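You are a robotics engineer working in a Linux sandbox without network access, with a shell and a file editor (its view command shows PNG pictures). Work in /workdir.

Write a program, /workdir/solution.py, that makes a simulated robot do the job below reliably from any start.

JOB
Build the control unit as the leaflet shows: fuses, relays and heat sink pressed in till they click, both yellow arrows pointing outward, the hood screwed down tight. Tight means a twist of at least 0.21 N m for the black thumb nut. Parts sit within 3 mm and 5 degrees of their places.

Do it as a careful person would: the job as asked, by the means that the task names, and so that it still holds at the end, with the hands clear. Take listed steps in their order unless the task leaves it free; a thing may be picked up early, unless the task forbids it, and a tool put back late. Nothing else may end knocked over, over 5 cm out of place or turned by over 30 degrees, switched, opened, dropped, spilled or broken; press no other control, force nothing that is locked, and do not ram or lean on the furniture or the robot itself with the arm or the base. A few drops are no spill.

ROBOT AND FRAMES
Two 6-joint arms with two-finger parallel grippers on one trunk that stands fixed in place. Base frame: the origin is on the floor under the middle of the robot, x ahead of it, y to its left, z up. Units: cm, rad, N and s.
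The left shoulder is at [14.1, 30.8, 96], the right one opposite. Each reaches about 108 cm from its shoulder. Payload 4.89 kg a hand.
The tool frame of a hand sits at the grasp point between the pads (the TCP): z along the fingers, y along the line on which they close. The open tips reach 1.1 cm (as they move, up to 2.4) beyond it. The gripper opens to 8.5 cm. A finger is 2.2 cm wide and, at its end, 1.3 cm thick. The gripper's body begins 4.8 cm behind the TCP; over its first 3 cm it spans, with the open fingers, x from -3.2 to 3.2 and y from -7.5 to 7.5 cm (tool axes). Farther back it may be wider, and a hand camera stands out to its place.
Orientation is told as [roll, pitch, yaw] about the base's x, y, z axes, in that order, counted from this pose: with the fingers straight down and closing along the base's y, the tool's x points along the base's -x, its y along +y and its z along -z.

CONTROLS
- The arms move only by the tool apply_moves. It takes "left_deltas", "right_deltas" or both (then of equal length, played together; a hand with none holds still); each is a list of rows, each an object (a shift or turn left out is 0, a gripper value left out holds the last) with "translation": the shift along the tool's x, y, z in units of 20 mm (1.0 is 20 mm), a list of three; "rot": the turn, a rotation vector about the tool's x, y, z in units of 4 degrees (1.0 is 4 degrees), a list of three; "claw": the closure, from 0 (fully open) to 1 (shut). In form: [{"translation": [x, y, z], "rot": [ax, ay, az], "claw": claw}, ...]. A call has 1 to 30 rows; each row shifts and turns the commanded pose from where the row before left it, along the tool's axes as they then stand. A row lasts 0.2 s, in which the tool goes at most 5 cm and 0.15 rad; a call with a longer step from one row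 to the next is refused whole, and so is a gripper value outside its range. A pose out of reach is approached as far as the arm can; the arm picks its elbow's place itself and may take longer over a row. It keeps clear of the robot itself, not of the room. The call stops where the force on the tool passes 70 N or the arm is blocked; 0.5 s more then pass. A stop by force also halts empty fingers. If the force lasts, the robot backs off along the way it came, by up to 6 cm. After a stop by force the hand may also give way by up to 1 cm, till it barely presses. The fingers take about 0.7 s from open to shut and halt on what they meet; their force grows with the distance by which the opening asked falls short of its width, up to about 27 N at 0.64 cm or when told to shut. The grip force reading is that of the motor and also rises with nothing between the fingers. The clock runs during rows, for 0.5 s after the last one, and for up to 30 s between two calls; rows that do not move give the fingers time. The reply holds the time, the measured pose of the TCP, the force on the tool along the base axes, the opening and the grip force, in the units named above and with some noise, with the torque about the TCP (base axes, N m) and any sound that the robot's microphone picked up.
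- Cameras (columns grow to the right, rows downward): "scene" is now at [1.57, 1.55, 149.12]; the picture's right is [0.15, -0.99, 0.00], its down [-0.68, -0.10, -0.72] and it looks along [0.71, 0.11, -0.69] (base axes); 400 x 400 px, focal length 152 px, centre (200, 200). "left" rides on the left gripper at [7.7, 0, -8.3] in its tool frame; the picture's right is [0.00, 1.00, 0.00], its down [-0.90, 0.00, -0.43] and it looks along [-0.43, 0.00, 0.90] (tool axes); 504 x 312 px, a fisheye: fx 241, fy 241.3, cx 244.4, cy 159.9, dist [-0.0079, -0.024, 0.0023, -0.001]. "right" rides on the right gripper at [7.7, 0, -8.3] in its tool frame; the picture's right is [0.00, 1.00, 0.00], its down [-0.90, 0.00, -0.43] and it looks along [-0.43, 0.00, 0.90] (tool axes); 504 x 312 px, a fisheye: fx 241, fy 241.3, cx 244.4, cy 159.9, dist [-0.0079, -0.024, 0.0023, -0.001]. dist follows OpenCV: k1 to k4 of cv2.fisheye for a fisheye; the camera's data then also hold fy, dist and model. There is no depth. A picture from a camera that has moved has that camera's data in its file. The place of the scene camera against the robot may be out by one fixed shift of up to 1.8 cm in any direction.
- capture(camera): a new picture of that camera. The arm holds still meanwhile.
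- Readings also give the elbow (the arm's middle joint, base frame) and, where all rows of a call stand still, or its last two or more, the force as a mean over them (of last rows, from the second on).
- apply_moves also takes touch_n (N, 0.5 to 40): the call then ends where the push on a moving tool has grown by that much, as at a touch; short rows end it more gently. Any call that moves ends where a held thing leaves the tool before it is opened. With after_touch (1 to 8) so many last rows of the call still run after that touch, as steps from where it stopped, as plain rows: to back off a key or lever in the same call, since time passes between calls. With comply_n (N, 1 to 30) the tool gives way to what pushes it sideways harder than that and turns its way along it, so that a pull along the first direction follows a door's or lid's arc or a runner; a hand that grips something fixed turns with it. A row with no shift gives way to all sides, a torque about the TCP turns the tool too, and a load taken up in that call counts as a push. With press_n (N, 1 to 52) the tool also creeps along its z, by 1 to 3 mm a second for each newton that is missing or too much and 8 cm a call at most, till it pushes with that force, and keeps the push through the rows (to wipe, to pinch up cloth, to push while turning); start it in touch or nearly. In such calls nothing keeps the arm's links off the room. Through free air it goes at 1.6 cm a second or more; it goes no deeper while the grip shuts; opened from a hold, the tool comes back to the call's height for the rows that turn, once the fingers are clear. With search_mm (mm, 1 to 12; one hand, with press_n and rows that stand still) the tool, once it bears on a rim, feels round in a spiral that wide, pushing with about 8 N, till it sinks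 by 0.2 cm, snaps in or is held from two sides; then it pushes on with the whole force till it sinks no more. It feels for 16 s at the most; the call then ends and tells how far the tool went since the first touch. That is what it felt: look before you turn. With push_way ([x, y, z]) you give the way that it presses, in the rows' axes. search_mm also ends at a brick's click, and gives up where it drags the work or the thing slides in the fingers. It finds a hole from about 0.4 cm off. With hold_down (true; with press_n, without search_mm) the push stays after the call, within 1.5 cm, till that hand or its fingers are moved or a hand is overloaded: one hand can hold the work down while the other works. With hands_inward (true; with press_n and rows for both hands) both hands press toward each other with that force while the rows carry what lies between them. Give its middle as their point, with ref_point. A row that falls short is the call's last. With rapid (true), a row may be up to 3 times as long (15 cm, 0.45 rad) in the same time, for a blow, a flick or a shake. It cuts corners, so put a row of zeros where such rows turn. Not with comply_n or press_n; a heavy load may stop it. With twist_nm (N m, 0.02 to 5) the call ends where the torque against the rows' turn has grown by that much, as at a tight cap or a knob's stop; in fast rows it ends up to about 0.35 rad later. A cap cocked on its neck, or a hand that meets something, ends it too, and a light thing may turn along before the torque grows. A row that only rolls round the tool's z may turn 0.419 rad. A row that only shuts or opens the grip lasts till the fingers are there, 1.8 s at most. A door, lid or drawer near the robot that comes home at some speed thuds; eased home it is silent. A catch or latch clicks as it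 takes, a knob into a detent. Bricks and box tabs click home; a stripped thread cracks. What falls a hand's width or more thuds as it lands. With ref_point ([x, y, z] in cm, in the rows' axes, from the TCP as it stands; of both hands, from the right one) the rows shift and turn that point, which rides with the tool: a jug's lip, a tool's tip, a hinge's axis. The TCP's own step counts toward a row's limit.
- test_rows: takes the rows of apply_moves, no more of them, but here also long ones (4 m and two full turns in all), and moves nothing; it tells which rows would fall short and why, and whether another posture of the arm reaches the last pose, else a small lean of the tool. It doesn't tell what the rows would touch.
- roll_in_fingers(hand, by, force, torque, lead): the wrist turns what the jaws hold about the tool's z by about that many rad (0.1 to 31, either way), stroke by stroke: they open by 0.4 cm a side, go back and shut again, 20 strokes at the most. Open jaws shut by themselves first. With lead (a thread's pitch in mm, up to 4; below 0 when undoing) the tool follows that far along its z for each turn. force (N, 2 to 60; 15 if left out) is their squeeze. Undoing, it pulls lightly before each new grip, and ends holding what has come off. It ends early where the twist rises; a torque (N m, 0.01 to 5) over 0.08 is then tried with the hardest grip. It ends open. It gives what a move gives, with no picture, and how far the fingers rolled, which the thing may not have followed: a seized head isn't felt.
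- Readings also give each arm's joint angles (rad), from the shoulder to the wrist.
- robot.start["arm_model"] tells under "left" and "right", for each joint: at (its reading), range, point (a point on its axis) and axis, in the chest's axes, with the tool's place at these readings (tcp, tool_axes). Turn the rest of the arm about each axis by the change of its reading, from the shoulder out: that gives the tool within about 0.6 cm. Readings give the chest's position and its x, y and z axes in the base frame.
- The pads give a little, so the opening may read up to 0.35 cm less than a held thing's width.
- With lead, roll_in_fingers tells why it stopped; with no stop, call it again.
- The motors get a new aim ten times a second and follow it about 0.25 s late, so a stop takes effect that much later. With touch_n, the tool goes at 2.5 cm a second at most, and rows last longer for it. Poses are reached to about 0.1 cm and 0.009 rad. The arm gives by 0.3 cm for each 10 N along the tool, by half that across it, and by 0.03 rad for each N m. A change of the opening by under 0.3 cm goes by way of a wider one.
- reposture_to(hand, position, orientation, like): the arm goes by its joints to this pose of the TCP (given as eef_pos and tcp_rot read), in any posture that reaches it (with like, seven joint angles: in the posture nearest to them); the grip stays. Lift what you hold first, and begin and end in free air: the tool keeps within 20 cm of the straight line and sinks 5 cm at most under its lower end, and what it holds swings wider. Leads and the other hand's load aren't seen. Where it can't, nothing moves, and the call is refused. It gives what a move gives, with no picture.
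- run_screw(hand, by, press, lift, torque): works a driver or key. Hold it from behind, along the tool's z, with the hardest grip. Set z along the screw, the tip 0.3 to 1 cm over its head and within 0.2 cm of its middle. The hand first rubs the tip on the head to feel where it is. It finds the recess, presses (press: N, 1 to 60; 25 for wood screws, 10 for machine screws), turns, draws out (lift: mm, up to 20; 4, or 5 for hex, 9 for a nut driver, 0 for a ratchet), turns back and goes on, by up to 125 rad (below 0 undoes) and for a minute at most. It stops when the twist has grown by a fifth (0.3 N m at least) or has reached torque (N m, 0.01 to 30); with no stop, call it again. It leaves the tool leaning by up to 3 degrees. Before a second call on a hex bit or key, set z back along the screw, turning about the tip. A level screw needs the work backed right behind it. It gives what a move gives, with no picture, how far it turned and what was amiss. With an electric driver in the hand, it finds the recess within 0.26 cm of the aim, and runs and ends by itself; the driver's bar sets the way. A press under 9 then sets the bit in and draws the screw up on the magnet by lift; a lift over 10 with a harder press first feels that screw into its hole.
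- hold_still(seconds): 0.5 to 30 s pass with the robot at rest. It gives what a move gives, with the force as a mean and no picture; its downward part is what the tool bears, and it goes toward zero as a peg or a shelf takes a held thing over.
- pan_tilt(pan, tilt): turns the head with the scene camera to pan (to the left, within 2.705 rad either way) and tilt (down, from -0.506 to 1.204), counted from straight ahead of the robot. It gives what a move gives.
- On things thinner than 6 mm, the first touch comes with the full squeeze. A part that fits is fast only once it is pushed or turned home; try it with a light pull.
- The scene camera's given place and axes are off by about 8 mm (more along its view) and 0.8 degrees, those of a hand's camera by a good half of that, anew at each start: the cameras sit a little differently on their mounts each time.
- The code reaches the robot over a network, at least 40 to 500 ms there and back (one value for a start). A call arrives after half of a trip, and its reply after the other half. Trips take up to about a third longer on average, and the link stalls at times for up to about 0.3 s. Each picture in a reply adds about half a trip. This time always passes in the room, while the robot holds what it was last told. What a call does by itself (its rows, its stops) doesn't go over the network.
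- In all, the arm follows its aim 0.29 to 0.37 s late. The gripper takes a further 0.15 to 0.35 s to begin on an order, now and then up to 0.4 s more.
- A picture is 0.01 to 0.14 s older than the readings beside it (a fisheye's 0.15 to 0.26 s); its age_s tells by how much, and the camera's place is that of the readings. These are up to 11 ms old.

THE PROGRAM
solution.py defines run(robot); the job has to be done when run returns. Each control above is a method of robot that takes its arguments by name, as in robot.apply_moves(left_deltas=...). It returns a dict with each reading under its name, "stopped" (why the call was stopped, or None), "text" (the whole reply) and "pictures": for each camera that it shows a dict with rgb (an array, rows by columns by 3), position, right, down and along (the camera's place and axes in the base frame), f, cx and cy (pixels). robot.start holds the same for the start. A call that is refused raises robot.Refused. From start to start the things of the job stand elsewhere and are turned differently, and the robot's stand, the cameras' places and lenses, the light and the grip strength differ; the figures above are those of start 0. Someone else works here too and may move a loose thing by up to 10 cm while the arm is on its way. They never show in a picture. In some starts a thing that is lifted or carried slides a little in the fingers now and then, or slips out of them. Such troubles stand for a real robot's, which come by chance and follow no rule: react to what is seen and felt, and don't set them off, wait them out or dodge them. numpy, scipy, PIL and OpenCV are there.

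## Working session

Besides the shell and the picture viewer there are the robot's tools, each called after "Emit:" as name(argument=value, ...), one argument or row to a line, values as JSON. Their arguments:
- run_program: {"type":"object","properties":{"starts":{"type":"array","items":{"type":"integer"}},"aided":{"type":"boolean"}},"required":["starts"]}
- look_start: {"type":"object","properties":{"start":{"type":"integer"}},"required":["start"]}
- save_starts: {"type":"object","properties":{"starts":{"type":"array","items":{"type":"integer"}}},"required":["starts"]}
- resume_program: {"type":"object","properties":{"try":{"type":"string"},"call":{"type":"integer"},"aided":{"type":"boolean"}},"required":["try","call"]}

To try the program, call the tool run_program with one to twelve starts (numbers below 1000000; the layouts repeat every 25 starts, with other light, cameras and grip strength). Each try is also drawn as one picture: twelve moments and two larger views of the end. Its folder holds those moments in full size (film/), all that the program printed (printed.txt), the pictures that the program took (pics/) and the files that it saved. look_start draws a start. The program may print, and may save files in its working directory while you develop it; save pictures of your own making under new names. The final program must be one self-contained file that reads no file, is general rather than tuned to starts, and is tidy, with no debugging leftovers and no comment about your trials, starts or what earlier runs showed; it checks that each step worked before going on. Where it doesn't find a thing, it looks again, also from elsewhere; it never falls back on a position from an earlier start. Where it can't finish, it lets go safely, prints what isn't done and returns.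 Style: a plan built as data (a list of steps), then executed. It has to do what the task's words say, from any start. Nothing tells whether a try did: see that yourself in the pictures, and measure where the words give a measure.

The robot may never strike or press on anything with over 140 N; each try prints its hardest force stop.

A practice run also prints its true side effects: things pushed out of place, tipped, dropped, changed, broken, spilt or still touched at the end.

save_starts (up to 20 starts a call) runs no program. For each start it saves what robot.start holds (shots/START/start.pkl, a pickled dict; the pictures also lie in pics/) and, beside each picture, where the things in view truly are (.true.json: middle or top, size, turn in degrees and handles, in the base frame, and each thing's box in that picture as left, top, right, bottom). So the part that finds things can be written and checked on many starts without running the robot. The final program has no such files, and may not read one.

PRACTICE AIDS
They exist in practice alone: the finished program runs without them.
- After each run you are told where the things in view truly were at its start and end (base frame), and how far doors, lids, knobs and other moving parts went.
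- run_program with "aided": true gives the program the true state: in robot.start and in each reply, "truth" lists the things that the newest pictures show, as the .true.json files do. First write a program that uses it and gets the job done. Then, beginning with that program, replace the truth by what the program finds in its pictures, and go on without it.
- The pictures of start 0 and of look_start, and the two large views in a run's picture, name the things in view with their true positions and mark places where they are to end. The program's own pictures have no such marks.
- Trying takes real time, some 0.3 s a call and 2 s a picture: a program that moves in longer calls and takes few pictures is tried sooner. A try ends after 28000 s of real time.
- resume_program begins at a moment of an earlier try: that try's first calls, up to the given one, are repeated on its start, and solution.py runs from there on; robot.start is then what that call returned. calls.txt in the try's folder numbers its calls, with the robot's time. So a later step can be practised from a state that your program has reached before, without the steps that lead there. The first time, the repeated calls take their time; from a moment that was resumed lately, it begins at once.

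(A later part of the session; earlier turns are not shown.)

Emit:
run_program(
  starts=[112,113,114,115,116,117,118,119,120,121,122,123],
  aided=true,
)

```text
start 112: the program ran to its end; ended at 1078 s after 386 calls; force stops 0; side effects: none; picture: runs/017_start112/film.png
truly, at the start (base frame, cm): control board middle [67.1, 48.7, 75.4], turned -109.0 degrees; white spacer middle [77.0, 58.6, 74.6], turned -81.0 degrees; cooling fan middle [65.6, 4.1, 76.5], turned -112.0 degrees; mains inlet middle [72.2, -12.8, 75.6], turned -179.0 degrees; clear hood middle [92.5, 0.2, 78.7], turned 78.0 degrees; cartridge fuse middle [87.0, 41.8, 75.3], turned -93.0 degrees; cartridge fuse middle [91.8, 41.5, 75.3], turned -93.0 degrees; plug-in relay middle [78.2, 52.1, 75.2], turned -164.0 degrees; plug-in relay middle [103.9, 40.6, 75.2], turned 48.0 degrees; heat sink middle [93.8, 50.8, 75.2], turned 151.0 degrees; black thumb nut middle [78.3, 1.3, 74.9], turned 21.0 degrees; black thumb nut middle [63.2, 26.3, 74.9], turned -172.0 degrees; steel chassis middle [74.7, 21.0, 77.9], turned -90.0 degrees
truly, at the end (base frame, cm): control board middle [74.7, 20.9, 77.3], turned -90.0 degrees; cooling fan middle [74.6, 30.8, 77.2], turned -90.0 degrees; mains inlet middle [74.6, 11.4, 76.3], turned -90.0 degrees; clear hood middle [74.6, 21.1, 79.4], turned -90.0 degrees; cartridge fuse middle [74.2, 17.4, 76.9], turned 90.0 degrees; cartridge fuse middle [71.7, 17.3, 77.0], turned 90.0 degrees; plug-in relay middle [76.6, 25.8, 77.3], turned 90.0 degrees; plug-in relay middle [72.6, 25.8, 77.3], turned -90.0 degrees; heat sink middle [77.6, 17.5, 77.3], turned 90.0 degrees; black thumb nut middle [79.0, 12.2, 81.4], turned -10.0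 degrees; black thumb nut middle [70.2, 29.8, 81.4], turned 157.0 degrees
missed-spacer |spa t0.09 |spa t2.11 p0.43 p0.12 |spa t0.07 |spa t0.10 |boa t0.87 p0.06 |fus t0.39 p0.27 snap p-0.06 |fus t0.38 p0.23 snap p-0.08 |sin snap t0.07 |rel snap t0.09 |rel snap t0.08 |inl t0.09 |fan t1.11 p0.37 p0.07 |hoo t0.11 |nut t1.10 p0.70 r38.0 |nut t1.22 p0.69 r38.0
real 1125 s, cpu 97 s, calls 386, pictures 113, clock 1078.2

start 113: the program ran to its end; ended at 1217 s after 400 calls; force stops 0; side effects: none; picture: runs/017_start113/film.png
truly, at the start (base frame, cm): control board middle [72.6, 51.4, 75.4], turned 81.0 degrees; white spacer middle [94.3, 63.3, 74.6], turned -119.0 degrees; white spacer middle [81.4, 38.1, 74.6], turned 70.0 degrees; cooling fan middle [66.2, -15.7, 76.5], turned 132.0 degrees; mains inlet middle [82.4, 5.3, 75.6], turned 120.0 degrees; clear hood middle [82.8, -18.4, 78.7], turned 87.0 degrees; cartridge fuse middle [91.5, 41.8, 75.3], turned -95.0 degrees; plug-in relay middle [84.1, 56.6, 75.2], turned -33.0 degrees; plug-in relay middle [88.3, 65.9, 75.2], turned -37.0 degrees; heat sink middle [91.7, 50.4, 75.2], turned -87.0 degrees; black thumb nut middle [72.9, 1.6, 74.9], turned -172.0 degrees; black thumb nut middle [72.5, -4.2, 74.9], turned -7.0 degrees; steel chassis middle [74.7, 21.0, 77.9], turned -90.0 degrees
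truly, at the end (base frame, cm): control board middle [74.7, 20.9, 77.3], turned -90.0 degrees; cooling fan middle [74.6, 30.8, 77.2], turned -90.0 degrees; mains inlet middle [74.8, 11.3, 76.3], turned -90.0 degrees; clear hood middle [74.7, 20.9, 79.4], turned 90.0 degrees; cartridge fuse middle [74.3, 17.2, 77.0], turned 90.0 degrees; cartridge fuse middle [71.8, 17.2, 77.0], turned 90.0 degrees; plug-in relay middle [76.7, 25.8, 77.3], turned -89.0 degrees; plug-in relay middle [72.7, 25.8, 77.3], turned -89.0 degrees; heat sink middle [77.7, 17.5, 77.3], turned 91.0 degrees; black thumb nut middle [70.2, 29.7, 81.4], turned 170.0 degrees; black thumb nut middle [79.1, 12.2, 81.4], turned -25.0 degrees
|spa t0.08 |spa t2.07 p0.06 |spa t0.06 |spa t0.07 |boa t0.97 p0.08 |fus t0.39 snap p0.01 |fus t0.36 p0.20 snap p-0.08 |sin snap t0.06 |rel snap t0.11 |rel t0.52 snap p0.04 |inl t0.83 p0.04 |fan TROUBLE(the fan is not where it was) t0.06 |hoo t0.14 |nut t1.34 p1.25 p0.70 r37.9 |nut t1.39 p1.38 p1.38 probe t1.40 p1.39 p1.38 probe t1.30 p1.24 p0.71 r37.9
real 1185 s, cpu 89 s, calls 400, pictures 116, clock 1217.0

start 114: the program ran to its end; ended at 1223 s after 417 calls; force stops 0; side effects: none; picture: runs/017_start114/film.png
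truly, at the start (base frame, cm): control board middle [69.5, 5.0, 75.4], turned 10.0 degrees; white spacer middle [71.3, -49.8, 74.6], turned -60.0 degrees; white spacer middle [55.4, -23.0, 74.6], turned 26.0 degrees; white spacer middle [72.7, -13.2, 74.6], turned 155.0 degrees; cooling fan middle [76.2, -56.1, 76.5], turned -133.0 degrees; mains inlet middle [91.0, -67.6, 75.6], turned 124.0 degrees; clear hood middle [105.7, -46.4, 78.7], turned -52.0 degrees; cartridge fuse middle [62.1, -13.0, 75.3], turned -45.0 degrees; cartridge fuse middle [65.5, -9.5, 75.3], turned -45.0 degrees; plug-in relay middle [82.2, -15.9, 75.2], turned 142.0 degrees; plug-in relay middle [84.7, -30.5, 75.2], turned 5.0 degrees; heat sink middle [77.3, -24.1, 75.2], turned 73.0 degrees; black thumb nut middle [108.9, -67.1, 74.9], turned 49.0 degrees; black thumb nut middle [104.3, -63.6, 74.9], turned -124.0 degrees; fuse rest middle [63.7, -11.3, 74.6], turned -45.0 degrees; steel chassis middle [73.3, -38.4, 77.9], turned -45.0 degrees
truly, at the end (base frame, cm): control board middle [73.4, -38.3, 77.3], turned -45.0 degrees; white spacer middle [66.3, -36.9, 75.3], turned 30.0 degrees; white spacer middle [71.9, -31.2, 75.3], turned 30.0 degrees; cooling fan middle [66.4, -31.4, 77.2], turned -45.0 degrees; mains inlet middle [80.0, -45.1, 76.3], turned -45.0 degrees; clear hood middle [73.4, -38.3, 79.4], turned -45.0 degrees; cartridge fuse middle [75.6, -41.3, 77.0], turned -45.0 degrees; cartridge fuse middle [73.8, -43.0, 77.0], turned -45.0 degrees; plug-in relay middle [68.5, -36.2, 77.3], turned 135.0 degrees; plug-in relay middle [71.3, -33.4, 77.3], turned -45.0 degrees; heat sink middle [77.8, -38.7, 77.3], turned -45.0 degrees; black thumb nut middle [82.6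, -41.5, 81.4], turned 23.0 degrees; black thumb nut middle [64.0, -35.1, 81.4], turned -134.0 degrees
missed-fuse missed-fuse |spa t0.09 |spa t0.08 |spa t0.06 |spa t0.07 |boa t0.04 |fus t0.27 p0.18 snap p-0.17 |fus t0.24 p0.17 snap p-0.16 |sin snap t0.10 |rel snap t0.07 |rel snap t0.09 |inl t1.01 p0.99 p0.98 probe t0.10 |fan t0.08 |hoo t0.13 |nut TROUBLE(the nut has slipped out) fell [34.8 -2.2  0.8] tilt 0 t1.33 p0.74 r38.1 |nut t1.28 p0.99 p0.67 r38.0
real 1176 s, cpu 101 s, calls 417, pictures 124, clock 1223.2

start 115: the program ran to its end; ended at 1310 s after 393 calls; force stops 0; side effects: none; picture: runs/017_start115/film.png
truly, at the start (base frame, cm): control board middle [68.7, 44.6, 75.4], turned -93.0 degrees; white spacer middle [93.4, 52.2, 74.6], turned 141.0 degrees; white spacer middle [84.5, 52.6, 74.6], turned -176.0 degrees; cooling fan middle [72.9, -13.2, 76.5], turned -134.0 degrees; mains inlet middle [73.8, -26.7, 75.6], turned 134.0 degrees; clear hood middle [98.7, -7.6, 78.7], turned -116.0 degrees; cartridge fuse middle [88.9, 41.0, 75.3], turned -90.0 degrees; cartridge fuse middle [93.7, 41.0, 75.3], turned -90.0 degrees; plug-in relay middle [76.6, 56.4, 75.2], turned 137.0 degrees; plug-in relay middle [90.3, 62.3, 75.2], turned 91.0 degrees; heat sink middle [80.7, 46.4, 75.2], turned -179.0 degrees; black thumb nut middle [71.8, -0.9, 74.9], turned -152.0 degrees; black thumb nut middle [76.8, -2.7, 74.9], turned -99.0 degrees; steel chassis middle [74.7, 21.0, 77.9], turned -90.0 degrees
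truly, at the end (base frame, cm): control board middle [74.6, 20.9, 77.3], turned -89.0 degrees; cooling fan middle [74.6, 30.7, 77.2], turned -90.0 degrees; mains inlet middle [74.7, 11.4, 76.3], turned -90.0 degrees; clear hood middle [74.6, 20.9, 79.4], turned -90.0 degrees; cartridge fuse middle [74.2, 17.3, 77.0], turned 91.0 degrees; cartridge fuse middle [71.7, 17.2, 77.0], turned 91.0 degrees; plug-in relay middle [76.6, 25.8, 77.3], turned 91.0 degrees; plug-in relay middle [72.6, 25.8, 77.3], turned -89.0 degrees; heat sink middle [77.6, 17.5, 77.3], turned 91.0 degrees; black thumb nut middle [70.2, 29.8, 81.4], turned -142.0 degrees; black thumb nut middle [79.0, 12.2, 81.4], turned -114.0 degrees
missed-spacer missed-spacer |spa t0.05 |spa t0.08 |spa t0.09 |spa t2.05 p0.05 |boa t0.05 |fus t0.37 snap p-0.03 |fus t0.37 snap p-0.06 |sin t0.47 snap p0.02 |rel snap t0.04 |rel snap t0.09 |inl t0.85 p0.07 |fan TROUBLE(the fan is not where it was) t1.09 p0.06 |hoo t0.12 |nut t1.30 p0.71 r37.9 |nut t1.29 p0.70 r37.9
real 1163 s, cpu 93 s, calls 393, pictures 115, clock 1309.3

start 116: the program ran to its end; ended at 1245 s after 403 calls; force stops 0; side effects: none; picture: runs/017_start116/film.png
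truly, at the start (base frame, cm): control board middle [45.7, -18.3, 75.4], turned 108.0 degrees; white spacer middle [74.9, -53.0, 74.6], turned -170.0 degrees; white spacer middle [61.5, -17.0, 74.6], turned -69.0 degrees; white spacer middle [82.8, -55.9, 74.6], turned 160.0 degrees; cooling fan middle [85.4, -67.2, 76.5], turned -12.0 degrees; mains inlet middle [91.5, -65.5, 75.6], turned 48.0 degrees; clear hood middle [104.6, -42.9, 78.7], turned 128.0 degrees; cartridge fuse middle [69.7, -11.9, 75.3], turned -46.0 degrees; cartridge fuse middle [73.1, -8.6, 75.3], turned -46.0 degrees; plug-in relay middle [62.5, -22.7, 75.2], turned -9.0 degrees; plug-in relay middle [58.8, 1.3, 75.2], turned 14.0 degrees; heat sink middle [79.7, -29.8, 75.2], turned -59.0 degrees; black thumb nut middle [89.1, -33.3, 74.9], turned -130.0 degrees; black thumb nut middle [102.9, -67.0, 74.9], turned 138.0 degrees; fuse rest middle [71.3, -10.3, 74.6], turned -46.0 degrees; steel chassis middle [73.3, -38.4, 77.9], turned -45.0 degrees
truly, at the end (base frame, cm): control board middle [73.2, -38.5, 77.3], turned -46.0 degrees; white spacer middle [66.1, -36.9, 75.3], turned 158.0 degrees; white spacer middle [71.8, -31.4, 75.3], turned -84.0 degrees; white spacer middle [74.5, -45.6, 75.3], turned 160.0 degrees; cooling fan middle [66.3, -31.5, 77.2], turned -46.0 degrees; mains inlet middle [79.8, -45.4, 76.3], turned -46.0 degrees; clear hood middle [73.1, -38.5, 79.4], turned 134.0 degrees; cartridge fuse middle [75.3, -41.4, 77.0], turned -46.0 degrees; cartridge fuse middle [73.6, -43.2, 77.0], turned -46.0 degrees; plug-in relay middle [71.2, -33.6, 77.3], turned -46.0 degrees; plug-in relay middle [68.3, -36.4, 77.3], turned -46.0 degrees; heat sink middle [77.6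, -38.9, 77.3], turned -45.0 degrees; black thumb nut middle [63.8, -35.2, 81.4], turned -161.0 degrees; black thumb nut middle [82.4, -41.7, 81.4], turned 121.0 degrees
missed-fuse missed-spacer |spa t0.08 |spa t0.08 |spa t2.01 p1.95 p0.92 probe t2.02 p1.98 p1.89 probe t1.92 p-0.04 |spa t0.06 |boa SLID0.65 t0.25 |fus t0.41 p0.23 snap p-0.09 |fus t0.21 snap p-0.13 |sin SLID0.60 snap t0.31 |rel snap t0.08 |rel t0.53 snap p0.05 |inl t0.91 p0.08 |fan t1.04 p0.04 |hoo SLID0.30 t0.14 WIDE |nut t0.66 r37.7 |nut t1.23 p0.67 r38.0
real 1223 s, cpu 93 s, calls 403, pictures 121, clock 1245.2

start 117: the program ran to its end; ended at 1232 s after 435 calls; force stops 0; side effects: none; picture: runs/017_start117/film.png
truly, at the start (base frame, cm): control board middle [69.6, 45.3, 75.4], turned 100.0 degrees; white spacer middle [79.3, 64.2, 74.6], turned -30.0 degrees; white spacer middle [92.9, 22.7, 74.6], turned -145.0 degrees; white spacer middle [80.3, 35.3, 74.6], turned 169.0 degrees; white spacer middle [63.1, 29.7, 74.6], turned 107.0 degrees; cooling fan middle [86.3, 16.1, 76.5], turned 72.0 degrees; mains inlet middle [64.4, 16.5, 75.6], turned 58.0 degrees; clear hood middle [78.3, -12.3, 78.7], turned -93.0 degrees; cartridge fuse middle [88.6, 39.2, 75.3], turned -56.0 degrees; cartridge fuse middle [92.5, 41.9, 75.3], turned -56.0 degrees; plug-in relay middle [85.4, 55.7, 75.2], turned 163.0 degrees; plug-in relay middle [78.7, 57.7, 75.2], turned 109.0 degrees; heat sink middle [92.6, 29.9, 75.2], turned -89.0 degrees; black thumb nut middle [84.8, 10.8, 74.9], turned 23.0 degrees; black thumb nut middle [66.7, -10.7, 74.9], turned -160.0 degrees; steel chassis middle [74.7, 21.0, 77.9], turned -90.0 degrees
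truly, at the end (base frame, cm): control board middle [74.6, 20.9, 77.3], turned -90.0 degrees; cooling fan middle [74.6, 30.8, 77.2], turned -90.0 degrees; mains inlet middle [74.6, 11.4, 76.3], turned -90.0 degrees; clear hood middle [74.6, 21.1, 79.4], turned -90.0 degrees; cartridge fuse middle [74.1, 17.3, 77.0], turned -90.0 degrees; cartridge fuse middle [71.6, 17.3, 77.0], turned -90.0 degrees; plug-in relay middle [76.6, 25.8, 77.3], turned 90.0 degrees; plug-in relay middle [72.6, 25.8, 77.3], turned -90.0 degrees; heat sink middle [77.5, 17.5, 77.3], turned 90.0 degrees; black thumb nut middle [70.2, 29.8, 81.4], turned -10.0 degrees; black thumb nut middle [79.0, 12.2, 81.4], turned -180.0 degrees
|spa t2.01 p0.06 |spa t0.10 |spa t0.12 |spa t2.08 p0.06 |boa t0.05 |fus t0.33 snap p-0.02 |fus t0.40 p0.23 snap p-0.07 |sin TROUBLE(the sink is not where it was) TROUBLE(the sink is not where it was) TROUBLE(the sink is not where it was) snap t0.37 |rel snap t0.10 |rel snap t0.07 |inl t0.94 p0.92 p0.92 probe t0.09 |fan t1.06 p0.06 |hoo t0.10 |nut t0.71 r38.0 |nut t0.70 r38.0
real 1208 s, cpu 118 s, calls 435, pictures 127, clock 1231.6

start 118: the program ran to its end; ended at 1201 s after 406 calls; force stops 0; side effects: none; picture: runs/017_start118/film.png
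truly, at the start (base frame, cm): control board middle [64.1, -15.2, 75.4], turned 50.0 degrees; white spacer middle [76.7, -41.8, 74.6], turned 105.0 degrees; white spacer middle [95.9, -34.3, 74.6], turned -9.0 degrees; white spacer middle [73.4, 6.5, 74.6], turned -113.0 degrees; white spacer middle [62.3, -33.1, 74.6], turned 69.0 degrees; cooling fan middle [97.6, -19.1, 76.5], turned 102.0 degrees; mains inlet middle [101.6, -55.2, 75.6], turned -121.0 degrees; clear hood middle [112.3, -48.8, 78.7], turned 133.0 degrees; cartridge fuse middle [80.0, -10.4, 75.3], turned -8.0 degrees; cartridge fuse middle [80.7, -5.7, 75.3], turned -8.0 degrees; plug-in relay middle [90.9, -26.0, 75.2], turned 112.0 degrees; plug-in relay middle [50.2, -17.1, 75.2], turned -146.0 degrees; heat sink middle [57.5, -5.8, 75.2], turned -148.0 degrees; black thumb nut middle [95.9, -56.1, 74.9], turned 51.0 degrees; black thumb nut middle [90.8, -54.1, 74.9], turned -127.0 degrees; fuse rest middle [80.3, -8.1, 74.6], turned -8.0 degrees
truly, at the end (base frame, cm): control board middle [80.4, -31.3, 77.3], turned -45.0 degrees; white spacer middle [81.8, -38.4, 75.3], turned 103.0 degrees; white spacer middle [87.4, -32.7, 75.3], turned -26.0 degrees; white spacer middle [73.3, -30.0, 75.3], turned 53.0 degrees; cooling fan middle [73.4, -24.4, 77.2], turned -45.0 degrees; mains inlet middle [87.1, -38.1, 76.3], turned -45.0 degrees; clear hood middle [80.5, -31.4, 79.4], turned 135.0 degrees; cartridge fuse middle [82.7, -34.3, 77.0], turned -45.0 degrees; cartridge fuse middle [80.9, -36.1, 76.9], turned -45.0 degrees; plug-in relay middle [78.3, -26.5, 77.3], turned 135.0 degrees; plug-in relay middle [75.5, -29.3, 77.3], turned 136.0 degrees; heat sink middle [84.9, -31.7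, 77.3], turned 135.0 degrees; black thumb nut middle [89.7, -34.4, 81.4], turned 36.0 degrees; black thumb nut middle [71.0, -28.3, 81.4], turned -141.0 degrees
missed-spacer missed-fuse missed-sink |spa t0.06 |spa t0.04 |spa t0.06 |spa t-0.07 |boa t0.07 |fus t0.38 p0.23 snap p-0.08 |fus t0.35 p-0.04 p-0.08 snap p-0.51 |sin snap t-0.03 |rel snap t0.07 |rel SLID0.35 snap t0.04 |inl t0.11 |fan SLID0.70 t0.06 |hoo t0.38 p0.24 WIDE |nut t1.32 p1.27 p0.70 r37.9 |nut t1.25 p0.72 r38.1
real 1153 s, cpu 88 s, calls 406, pictures 120, clock 1201.0

start 119: the program ran to its end; ended at 1176 s after 499 calls; force stops 0; side effects: none; picture: runs/017_start119/film.png
truly, at the start (base frame, cm): control board middle [73.3, 40.3, 75.4], turned 7.0 degrees; white spacer middle [78.4, -0.4, 74.6], turned -121.0 degrees; white spacer middle [85.5, 3.4, 74.6], turned 175.0 degrees; white spacer middle [89.3, 5.7, 74.6], turned 167.0 degrees; cooling fan middle [88.5, 25.6, 76.5], turned 28.0 degrees; mains inlet middle [78.8, -12.2, 75.6], turned -142.0 degrees; clear hood middle [101.2, -8.7, 78.7], turned 21.0 degrees; cartridge fuse middle [90.9, 37.8, 75.3], turned -88.0 degrees; cartridge fuse middle [95.7, 38.0, 75.3], turned -88.0 degrees; plug-in relay middle [98.8, 22.1, 75.2], turned 157.0 degrees; heat sink middle [86.9, 51.9, 75.2], turned -91.0 degrees; black thumb nut middle [71.5, -16.2, 74.9], turned -156.0 degrees; black thumb nut middle [79.4, -27.2, 74.9], turned -34.0 degrees; steel chassis middle [74.7, 21.0, 77.9], turned -90.0 degrees
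truly, at the end (base frame, cm): control board middle [74.7, 20.9, 77.3], turned -90.0 degrees; cooling fan middle [74.7, 30.8, 77.2], turned -90.0 degrees; mains inlet middle [74.7, 11.4, 76.3], turned -90.0 degrees; clear hood middle [74.8, 20.9, 79.4], turned -90.0 degrees; cartridge fuse middle [74.2, 17.3, 76.9], turned 90.0 degrees; cartridge fuse middle [71.7, 17.3, 76.9], turned 90.0 degrees; plug-in relay middle [72.7, 25.8, 77.3], turned 90.0 degrees; plug-in relay middle [76.7, 25.8, 77.3], turned -90.0 degrees; heat sink middle [77.6, 17.5, 77.3], turned 90.0 degrees; black thumb nut middle [71.5, -16.2, 74.9], turned -156.0 degrees; black thumb nut middle [79.4, -27.2, 74.9], turned -34.0 degrees
missed-fuse missed-nut |spa t0.74 p0.08 |spa t2.08 p1.17 p0.05 |spa TROUBLE(the spacer is not where it was) TROUBLE(the spacer is not where it was) t0.08 |spa t0.05 |boa t0.11 |fus t0.40 snap p0.01 |fus t0.38 p0.15 snap p-0.07 |sin snap t0.06 |rel snap t0.12 |rel snap t0.10 |inl t0.08 |fan t0.05 |hoo t1.55 p0.12 WIDE TROUBLE(the chassis is not where it was) TROUBLE(no hood is in sight) TROUBLE(no hood is in sight) TROUBLE(no hood is in sight) CRASH  1388, in take
    things = sorted(self.find(step.kind), key=lambda thing: np.linalg.norm(thing.place - self.seat_of(step)[:3, 3]))
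                    ~~~~~~~~~^^^^^^^^^^^
  File "solution.py", line 1108, in find
    raise Trouble("no %s is in sight" % kind)
<run_path>.Trouble: no hood is in sight

real 1051 s, cpu 157 s, calls 499, pictures 162, clock 1175.9

start 120: the program ran to its end; ended at 1142 s after 514 calls; force stops 0; side effects: none; picture: runs/017_start120/film.png
truly, at the start (base frame, cm): control board middle [71.4, 54.3, 75.4], turned -90.0 degrees; white spacer middle [63.6, 8.4, 74.6], turned -100.0 degrees; white spacer middle [82.9, 46.9, 74.6], turned -131.0 degrees; cooling fan middle [72.4, -4.3, 76.5], turned 155.0 degrees; mains inlet middle [94.5, -0.5, 75.6], turned -112.0 degrees; clear hood middle [90.4, -18.4, 78.7], turned 85.0 degrees; cartridge fuse middle [90.9, 41.4, 75.3], turned -90.0 degrees; cartridge fuse middle [95.7, 41.4, 75.3], turned -90.0 degrees; plug-in relay middle [87.3, 50.2, 75.2], turned -53.0 degrees; plug-in relay middle [88.6, 23.2, 75.2], turned 99.0 degrees; heat sink middle [79.2, 41.1, 75.2], turned 37.0 degrees; black thumb nut middle [63.3, 18.1, 74.9], turned -126.0 degrees; black thumb nut middle [89.1, 10.3, 74.9], turned -118.0 degrees; steel chassis middle [74.7, 21.0, 77.9], turned -90.0 degrees
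truly, at the end (base frame, cm): control board middle [74.8, 21.0, 77.3], turned -90.0 degrees; cooling fan middle [74.7, 30.8, 77.2], turned -90.0 degrees; mains inlet middle [74.7, 11.4, 76.3], turned -90.0 degrees; clear hood middle [74.8, 20.9, 79.4], turned 90.0 degrees; cartridge fuse middle [74.3, 17.3, 76.9], turned 90.0 degrees; cartridge fuse middle [71.8, 17.3, 76.9], turned 90.0 degrees; plug-in relay middle [72.8, 25.9, 77.3], turned -90.0 degrees; plug-in relay middle [76.8, 25.9, 77.3], turned 90.0 degrees; heat sink middle [77.7, 17.6, 77.3], turned -90.0 degrees; black thumb nut middle [63.3, 18.1, 74.9], turned -126.0 degrees; black thumb nut middle [89.1, 10.3, 74.9], turned -118.0 degrees
missed-spacer missed-sink |spa t1.49 p0.07 |spa t2.12 p1.20 p0.06 |spa t1.52 p0.06 |spa t2.17 p2.09 p1.45 probe t2.04 p0.27 |boa t1.04 p1.04 p1.04 probe t0.95 p0.06 |fus t0.41 p0.05 p-0.00 snap p-0.13 |fus t0.36 p0.22 snap p-0.09 |sin snap t0.04 |rel snap t0.09 |rel t0.55 snap p0.04 |inl t0.08 |fan t1.05 p0.04 |hoo WIDE WIDE WIDE WIDE WIDE WIDE t0.09 WIDE TROUBLE(the chassis is not where it was) TROUBLE(no hood is in sight) TROUBLE(no hood is in sight) TROUBLE(no hood is in sight) CRASH  1388, in take
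    things = sorted(self.find(step.kind), key=lambda thing: np.linalg.norm(thing.place - self.seat_of(step)[:3, 3]))
                    ~~~~~~~~~^^^^^^^^^^^
  File "solution.py", line 1108, in find
    raise Trouble("no %s is in sight" % kind)
<run_path>.Trouble: no hood is in sight

real 1145 s, cpu 191 s, calls 514, pictures 170, clock 1142.2

start 121: the program ran to its end; ended at 1180 s after 373 calls; force stops 0; side effects: none; picture: runs/017_start121/film.png
truly, at the start (base frame, cm): control board middle [53.6, -23.9, 75.4], turned -134.0 degrees; white spacer middle [64.6, -4.1, 74.6], turned -59.0 degrees; cooling fan middle [63.8, -44.4, 76.5], turned -155.0 degrees; mains inlet middle [86.3, -57.5, 75.6], turned -38.0 degrees; clear hood middle [109.9, -46.3, 78.7], turned 151.0 degrees; cartridge fuse middle [67.5, -18.8, 75.3], turned -31.0 degrees; cartridge fuse middle [70.0, -14.7, 75.3], turned -31.0 degrees; plug-in relay middle [91.4, -23.2, 75.2], turned 39.0 degrees; plug-in relay middle [53.3, -10.8, 75.2], turned -52.0 degrees; heat sink middle [82.9, -29.5, 75.2], turned -39.0 degrees; black thumb nut middle [101.0, -75.5, 74.9], turned 179.0 degrees; black thumb nut middle [81.0, -55.0, 74.9], turned 93.0 degrees; steel chassis middle [73.3, -38.4, 77.9], turned -45.0 degrees; fuse rest middle [68.7, -16.8, 74.6], turned -31.0 degrees
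truly, at the end (base frame, cm): control board middle [73.4, -38.3, 77.3], turned -45.0 degrees; cooling fan middle [66.3, -31.4, 77.2], turned -45.0 degrees; mains inlet middle [80.1, -45.1, 76.3], turned -45.0 degrees; clear hood middle [73.4, -38.4, 79.4], turned 135.0 degrees; cartridge fuse middle [75.7, -41.3, 77.0], turned -45.0 degrees; cartridge fuse middle [73.9, -43.0, 77.0], turned -45.0 degrees; plug-in relay middle [71.4, -33.5, 77.3], turned -45.0 degrees; plug-in relay middle [68.5, -36.3, 77.3], turned -45.0 degrees; heat sink middle [77.9, -38.7, 77.3], turned -45.0 degrees; black thumb nut middle [82.7, -41.4, 81.4], turned 166.0 degrees; black thumb nut middle [64.0, -35.2, 81.4], turned 64.0 degrees
missed-spacer missed-fuse |spa t2.05 p0.06 |spa t0.08 |spa t-0.07 |spa t0.08 |boa t0.10 |fus t0.34 p0.22 snap p-0.08 |fus t0.24 p0.09 snap p-0.20 |sin snap t0.07 |rel snap t0.06 |rel snap t0.06 |inl t0.03 |fan t0.09 |hoo t0.12 WIDE |nut t1.28 p0.66 r37.9 |nut t1.43 p1.43 p1.41 probe t0.70 r38.0
real 1140 s, cpu 97 s, calls 373, pictures 112, clock 1180.2

start 122: the program ran to its end; ended at 1241 s after 464 calls; force stops 0; side effects: none; picture: runs/017_start122/film.png
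truly, at the start (base frame, cm): control board middle [71.7, 56.2, 75.4], turned -17.0 degrees; white spacer middle [88.6, 12.5, 74.6], turned -86.0 degrees; white spacer middle [65.0, 29.6, 74.6], turned 179.0 degrees; cooling fan middle [71.2, -6.4, 76.5], turned 176.0 degrees; mains inlet middle [77.4, -15.5, 75.6], turned -7.0 degrees; clear hood middle [93.0, -12.1, 78.7], turned 99.0 degrees; cartridge fuse middle [87.7, 46.7, 75.3], turned -89.0 degrees; cartridge fuse middle [92.5, 46.8, 75.3], turned -89.0 degrees; plug-in relay middle [88.2, 24.7, 75.2], turned -13.0 degrees; plug-in relay middle [76.5, 44.0, 75.2], turned 155.0 degrees; heat sink middle [85.5, 61.3, 75.2], turned 144.0 degrees; black thumb nut middle [72.2, 0.3, 74.9], turned 90.0 degrees; black thumb nut middle [74.9, -25.7, 74.9], turned 179.0 degrees; fuse rest middle [90.0, 46.8, 74.6], turned -89.0 degrees; steel chassis middle [74.7, 21.0, 77.9], turned -90.0 degrees
truly, at the end (base frame, cm): control board middle [74.7, 20.9, 77.3], turned -90.0 degrees; cooling fan middle [74.5, 30.7, 77.2], turned -90.0 degrees; mains inlet middle [74.7, 11.4, 76.3], turned -90.0 degrees; clear hood middle [74.6, 20.8, 79.4], turned 90.0 degrees; cartridge fuse middle [74.2, 17.3, 76.9], turned 90.0 degrees; cartridge fuse middle [71.7, 17.3, 77.0], turned 90.0 degrees; plug-in relay middle [76.6, 25.8, 77.3], turned -89.0 degrees; plug-in relay middle [72.6, 25.8, 77.3], turned 90.0 degrees; heat sink middle [77.6, 17.5, 77.3], turned 91.0 degrees; black thumb nut middle [70.1, 29.7, 81.4], turned 74.0 degrees; black thumb nut middle [79.0, 12.2, 81.4], turned 163.0 degrees
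missed-inlet missed-nut |spa t1.07 p0.07 |spa t0.34 |spa t0.05 |spa t0.07 |boa t0.05 |fus t0.33 p0.13 p-0.06 snap p-0.21 |fus t0.36 p0.23 snap p-0.11 |sin TROUBLE(the sink is not where it was) snap t0.30 |rel snap t0.08 |rel t0.21 snap p0.09 |inl t0.83 p0.07 |fan TROUBLE(the fan is not where it was) TROUBLE(the fan is not where it was) t0.06 |hoo t0.13 |nut t1.40 p1.29 p0.71 r37.9 |nut t1.33 p1.23 p0.69 r37.9
real 1224 s, cpu 112 s, calls 464, pictures 132, clock 1241.0

start 123: the program ran to its end; ended at 235 s after 103 calls; force stops 0; side effects: none; picture: runs/017_start123/film.png
truly, at the start (base frame, cm): control board middle [76.6, 50.8, 75.4], turned 3.0 degrees; white spacer middle [70.4, 38.4, 74.6], turned -16.0 degrees; cooling fan middle [77.3, 3.8, 76.5], turned 120.0 degrees; mains inlet middle [65.8, -20.9, 75.6], turned -23.0 degrees; clear hood middle [90.9, -7.5, 78.7], turned -104.0 degrees; cartridge fuse middle [93.9, 38.9, 75.3], turned -64.0 degrees; cartridge fuse middle [98.2, 41.0, 75.3], turned -64.0 degrees; plug-in relay middle [97.4, 50.9, 75.2], turned -51.0 degrees; plug-in relay middle [88.8, 12.4, 75.2], turned 71.0 degrees; heat sink middle [86.4, 25.3, 75.2], turned 10.0 degrees; black thumb nut middle [69.2, -2.2, 74.9], turned 177.0 degrees; black thumb nut middle [60.2, 24.1, 74.9], turned 154.0 degrees; steel chassis middle [74.7, 21.0, 77.9], turned -90.0 degrees
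truly, at the end (base frame, cm): control board middle [76.6, 50.8, 75.4], turned 3.0 degrees; white spacer middle [92.3, 28.0, 74.6], turned -91.0 degrees; white spacer middle [70.7, 27.0, 75.3], turned -89.0 degrees; white spacer middle [70.7, 14.9, 75.3], turned 82.0 degrees; white spacer middle [78.7, 15.0, 75.3], turned -7.0 degrees; cooling fan middle [77.3, 3.8, 76.5], turned 120.0 degrees; mains inlet middle [65.8, -20.9, 75.6], turned -23.0 degrees; clear hood middle [90.9, -7.5, 78.7], turned -104.0 degrees; cartridge fuse middle [93.9, 38.9, 75.3], turned -64.0 degrees; cartridge fuse middle [98.2, 41.0, 75.3], turned -64.0 degrees; plug-in relay middle [97.4, 50.9, 75.2], turned -51.0 degrees; plug-in relay middle [88.8, 12.4, 75.2], turned 71.0 degrees; heat sink middle [86.4, 25.3, 75.2], turned 10.0 degrees; black thumb nut middle [69.2, -2.2, 74.9], turned 177.0 degrees; black thumb nut middle [60.2, 24.1, 74.9], turned 154.0 degrees; steel chassis middle [74.7, 21.0, 77.9], turned -90.0 degrees
missed-fuse missed-relay missed-rest missed-spacer missed-spacer |spa t0.10 |spa t0.08 |spa t0.23 |spa TROUBLE(the spacer is out of reach) TROUBLE(the spacer is out of reach) TROUBLE(the spacer is out of reach) TROUBLE(the spacer is out of reach) CRASH .carry_out(step)
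    ~~~~~~~~~~~~~~~~~^^^^^^
  File "solution.py", line 1403, in carry_out
    self.fit(self.take(step), step)
             ~~~~~~~~~^^^^^^
  File "solution.py", line 1400, in take
    raise Trouble("the %s is out of reach" % step.kind)
<run_path>.Trouble: the spacer is out of reach

real 313 s, cpu 42 s, calls 103, pictures 32, clock 235.2
```

```bash
cd /workdir && for r in 113 115 117 119 122 123; do echo "#### $r"; grep -B3 -A1 TROUBLE runs/017_start$r/dev.txt | cut -c1-250 | head -24; done; grep -h -A0 'survey survey\|calibrate\] survey' runs/017_start123/dev.txt | cut -c1-700
```

```text
#### 113
[267 604s done inlet] arrow 0.452
======== step 11 fan cpu 67
[269 608s hover fan] hover hood 1.9/0 
[269 608s hover fan] TROUBLE the fan is not where it was
[274 618s hover fan] hover hood 1.9/0 
#### 115
[263 658s done inlet] done 0.669 [ 0.004 -0.028  0.127 -0.011 -0.007 -0.001] truth-est [-0.03 -0.05  0.08] yaw -0.1 tilt 0       
[263 658s done inlet] arrow 0.427
======== step 11 fan cpu 70
[265 664s hover fan] TROUBLE the fan is not where it was
[271 684s hover fan] grasp left 1.500 0.000 0.238
#### 117
[176 388s done fuse] done 0.379 [-0.01  -0.006 -0.047 -0.007 -0.    -0.001] truth-est [ 0.01 -0.12 -0.04] yaw -0.2 tilt 12    snap    
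======== step 7 sink cpu 70
[178 393s hover sink] hover **MISSED sink [92.6 29.9 74. ] 
[178 393s hover sink] TROUBLE the sink is not where it was
[196 450s hover sink] grasp left 2.200 0.000 1.558
[199 458s close sink] close look 0.014 [ 0.4   -0.414  0.     0.     0.    -0.054] truth-est [ 4.56  4.55 -0.  ] yaw 2.4 tilt 0
[199 458s close sink] TROUBLE the sink is not where it was
[204 466s hover sink] TROUBLE the sink is not where it was
[210 479s hover sink] grasp left 2.200 0.200 -1.481
#### 119
======== step 2 spacer cpu 38
[77 196s hover spacer] grasp left 1.180 0.000 -0.037
[79 198s close spacer] close look 0.061 [0.358 0.321 0.    0.    0.    0.   ] truth-est [3.39 1.93 0.02] yaw -0.0 tilt 0
[79 198s close spacer] TROUBLE the spacer is not where it was
[84 207s hover spacer] TROUBLE the spacer is not where it was
[90 220s hover spacer] grasp left 1.180 0.000 -0.000
--
[342 724s seat hood] pressed 7 None 0.123 [-0.9  0.8  4.7] mf: [-0.09, 0.31, 0.62] | tq: [0.17, 0.2, -0.03] | w: 1.21 | ff: 42.8
[347 732s done hood] host 0.216 [ 0.028 -0.154  0.     0.     0.    -0.003] truth-est [-0.04  0.17  0.02] yaw 0.1 tilt 0
[347 732s done hood] host wide 0.187 [-0.257 -0.234  0.     0.     0.     0.029] truth-est [0.24 0.25 0.02] yaw -1.7 tilt 0
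[347 732s done hood] TROUBLE the chassis is not where it was
[361 767s search] search **MISSED hood [101.2  -8.8  76. ]; leaflet 0.8/0 {'leaflet': 1, 'chassis': 1, 'rest': 1, 'nut': 2, 'sink': 4, 'spacer': 4, 'board': 1, 'fuse': 2, 'relay': 2, 'inlet': 1, 'fan': 1, 'hood': 1}
[385 841s search] search leaflet 0.8/0 {'leaflet': 1, 'chassis': 1, 'rest': 1, 'nut': 2, 'sink': 4, 'spacer': 4, 'board': 1, 'fuse': 2, 'relay': 2, 'inlet': 1, 'fan': 1, 'hood': 1}
[397 878s search] TROUBLE no hood is in sight
[412 918s search] search leaflet 0.8/0 {'leaflet': 1, 'chassis': 1, 'rest': 1, 'nut': 2, 'sink': 4, 'spacer': 4, 'board': 1, 'fuse': 2, 'relay': 2, 'inlet': 1, 'fan': 1, 'hood': 1}
[436 991s search] search leaflet 0.8/0 {'leaflet': 1, 'chassis': 1, 'rest': 1, 'nut': 2, 'sink': 3, 'spacer': 4, 'board': 1, 'fuse': 2, 'relay': 2, 'inlet': 1, 'fan': 1, 'hood': 1}
[448 1026s search] TROUBLE no hood is in sight
[463 1066s search] search leaflet 0.8/0 {'leaflet': 1, 'chassis': 1, 'rest': 1, 'nut': 2, 'sink': 3, 'spacer': 4, 'board': 1, 'fuse': 2, 'relay': 2, 'inlet': 1, 'fan': 1, 'hood': 1}
[487 1139s search] search leaflet 0.8/0 {'leaflet': 1, 'chassis': 1, 'rest': 1, 'nut': 2, 'sink': 3, 'spacer': 4, 'board': 1, 'fuse': 3, 'relay': 2, 'inlet': 1, 'fan': 1, 'hood': 1}
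[499 1176s search] TROUBLE no hood is in sight
Traceback (most recent call last):
#### 122
[206 409s done fuse] done 0.300 [-0.017 -0.069 -0.058 -0.057  0.001  0.005] truth-est [ 0.05 -0.03 -0.05] yaw -0.1 tilt 4    snap    
======== step 7 sink cpu 56
[208 414s hover sink] hover **MISSED sink [85.5 61.3 74. ] 
[208 414s hover sink] TROUBLE the sink is not where it was
[223 454s search] search hood 0.7/0 {'leaflet': 1, 'chassis': 1, 'hood': 1, 'rest': 1, 'relay': 2, 'fan': 2, 'nut': 2, 'inlet': 1, 'spacer': 4, 'board': 1, 'fuse': 2, 'sink': 1}
--
[326 642s done inlet] arrow 0.422
======== step 11 fan cpu 85
[328 647s hover fan] hover hood 0.7/0 
[328 647s hover fan] TROUBLE the fan is not where it was
[333 658s hover fan] hover hood 0.7/0 
[333 658s hover fan] TROUBLE the fan is not where it was
[338 670s hover fan] hover hood 0.7/0 
#### 123
[94 217s done spacer] host 0.567 [-0.003 -0.019  0.     0.     0.    -0.   ] truth-est [-0.05  0.08 -0.03] yaw 0.1 tilt 0
[94 217s done spacer] done 0.394 [-0.052 -0.011  0.038 -0.008 -0.016  0.   ] truth-est [-0.03  0.08  0.04] yaw 0.0 tilt 0      
======== step 3 spacer cpu 39
[94 217s done spacer] TROUBLE the spacer is out of reach
[97 223s done spacer] TROUBLE the spacer is out of reach
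[100 229s done spacer] TROUBLE the spacer is out of reach
[103 235s done spacer] TROUBLE the spacer is out of reach
Traceback (most recent call last):
[27 68s calibrate] survey board 0.2/-0; spacer 0.1/-0; fan 0.1/-1; inlet 0.1/-1; hood 0.5/1; **MISSED fuse [93.9 38.9 75.3]; fuse 1.1/2; relay 0.2/-8; **MISSED relay [88.8 12.4 74. ]; sink 0.1/-0; nut 0.2/0; nut 0.0/0; chassis 0.1/0; **MISSED rest [96.  39.9 74. ]; **MISSED spacer [92.3 28.  74. ]; spacer 0.0/-0; **MISSED spacer [78.  -0.8 74. ]; **EXTRA leaflet [88.6 18.9 74. ]; **EXTRA rest [109.   44.9  74. ] {'leaflet': 1, 'chassis': 1, 'hood': 1, 'board': 1, 'rest': 2, 'inlet': 1, 'relay': 2, 'fan': 1, 'nut': 2, 'fuse': 2, 'sink': 1, 'spacer': 4}
```

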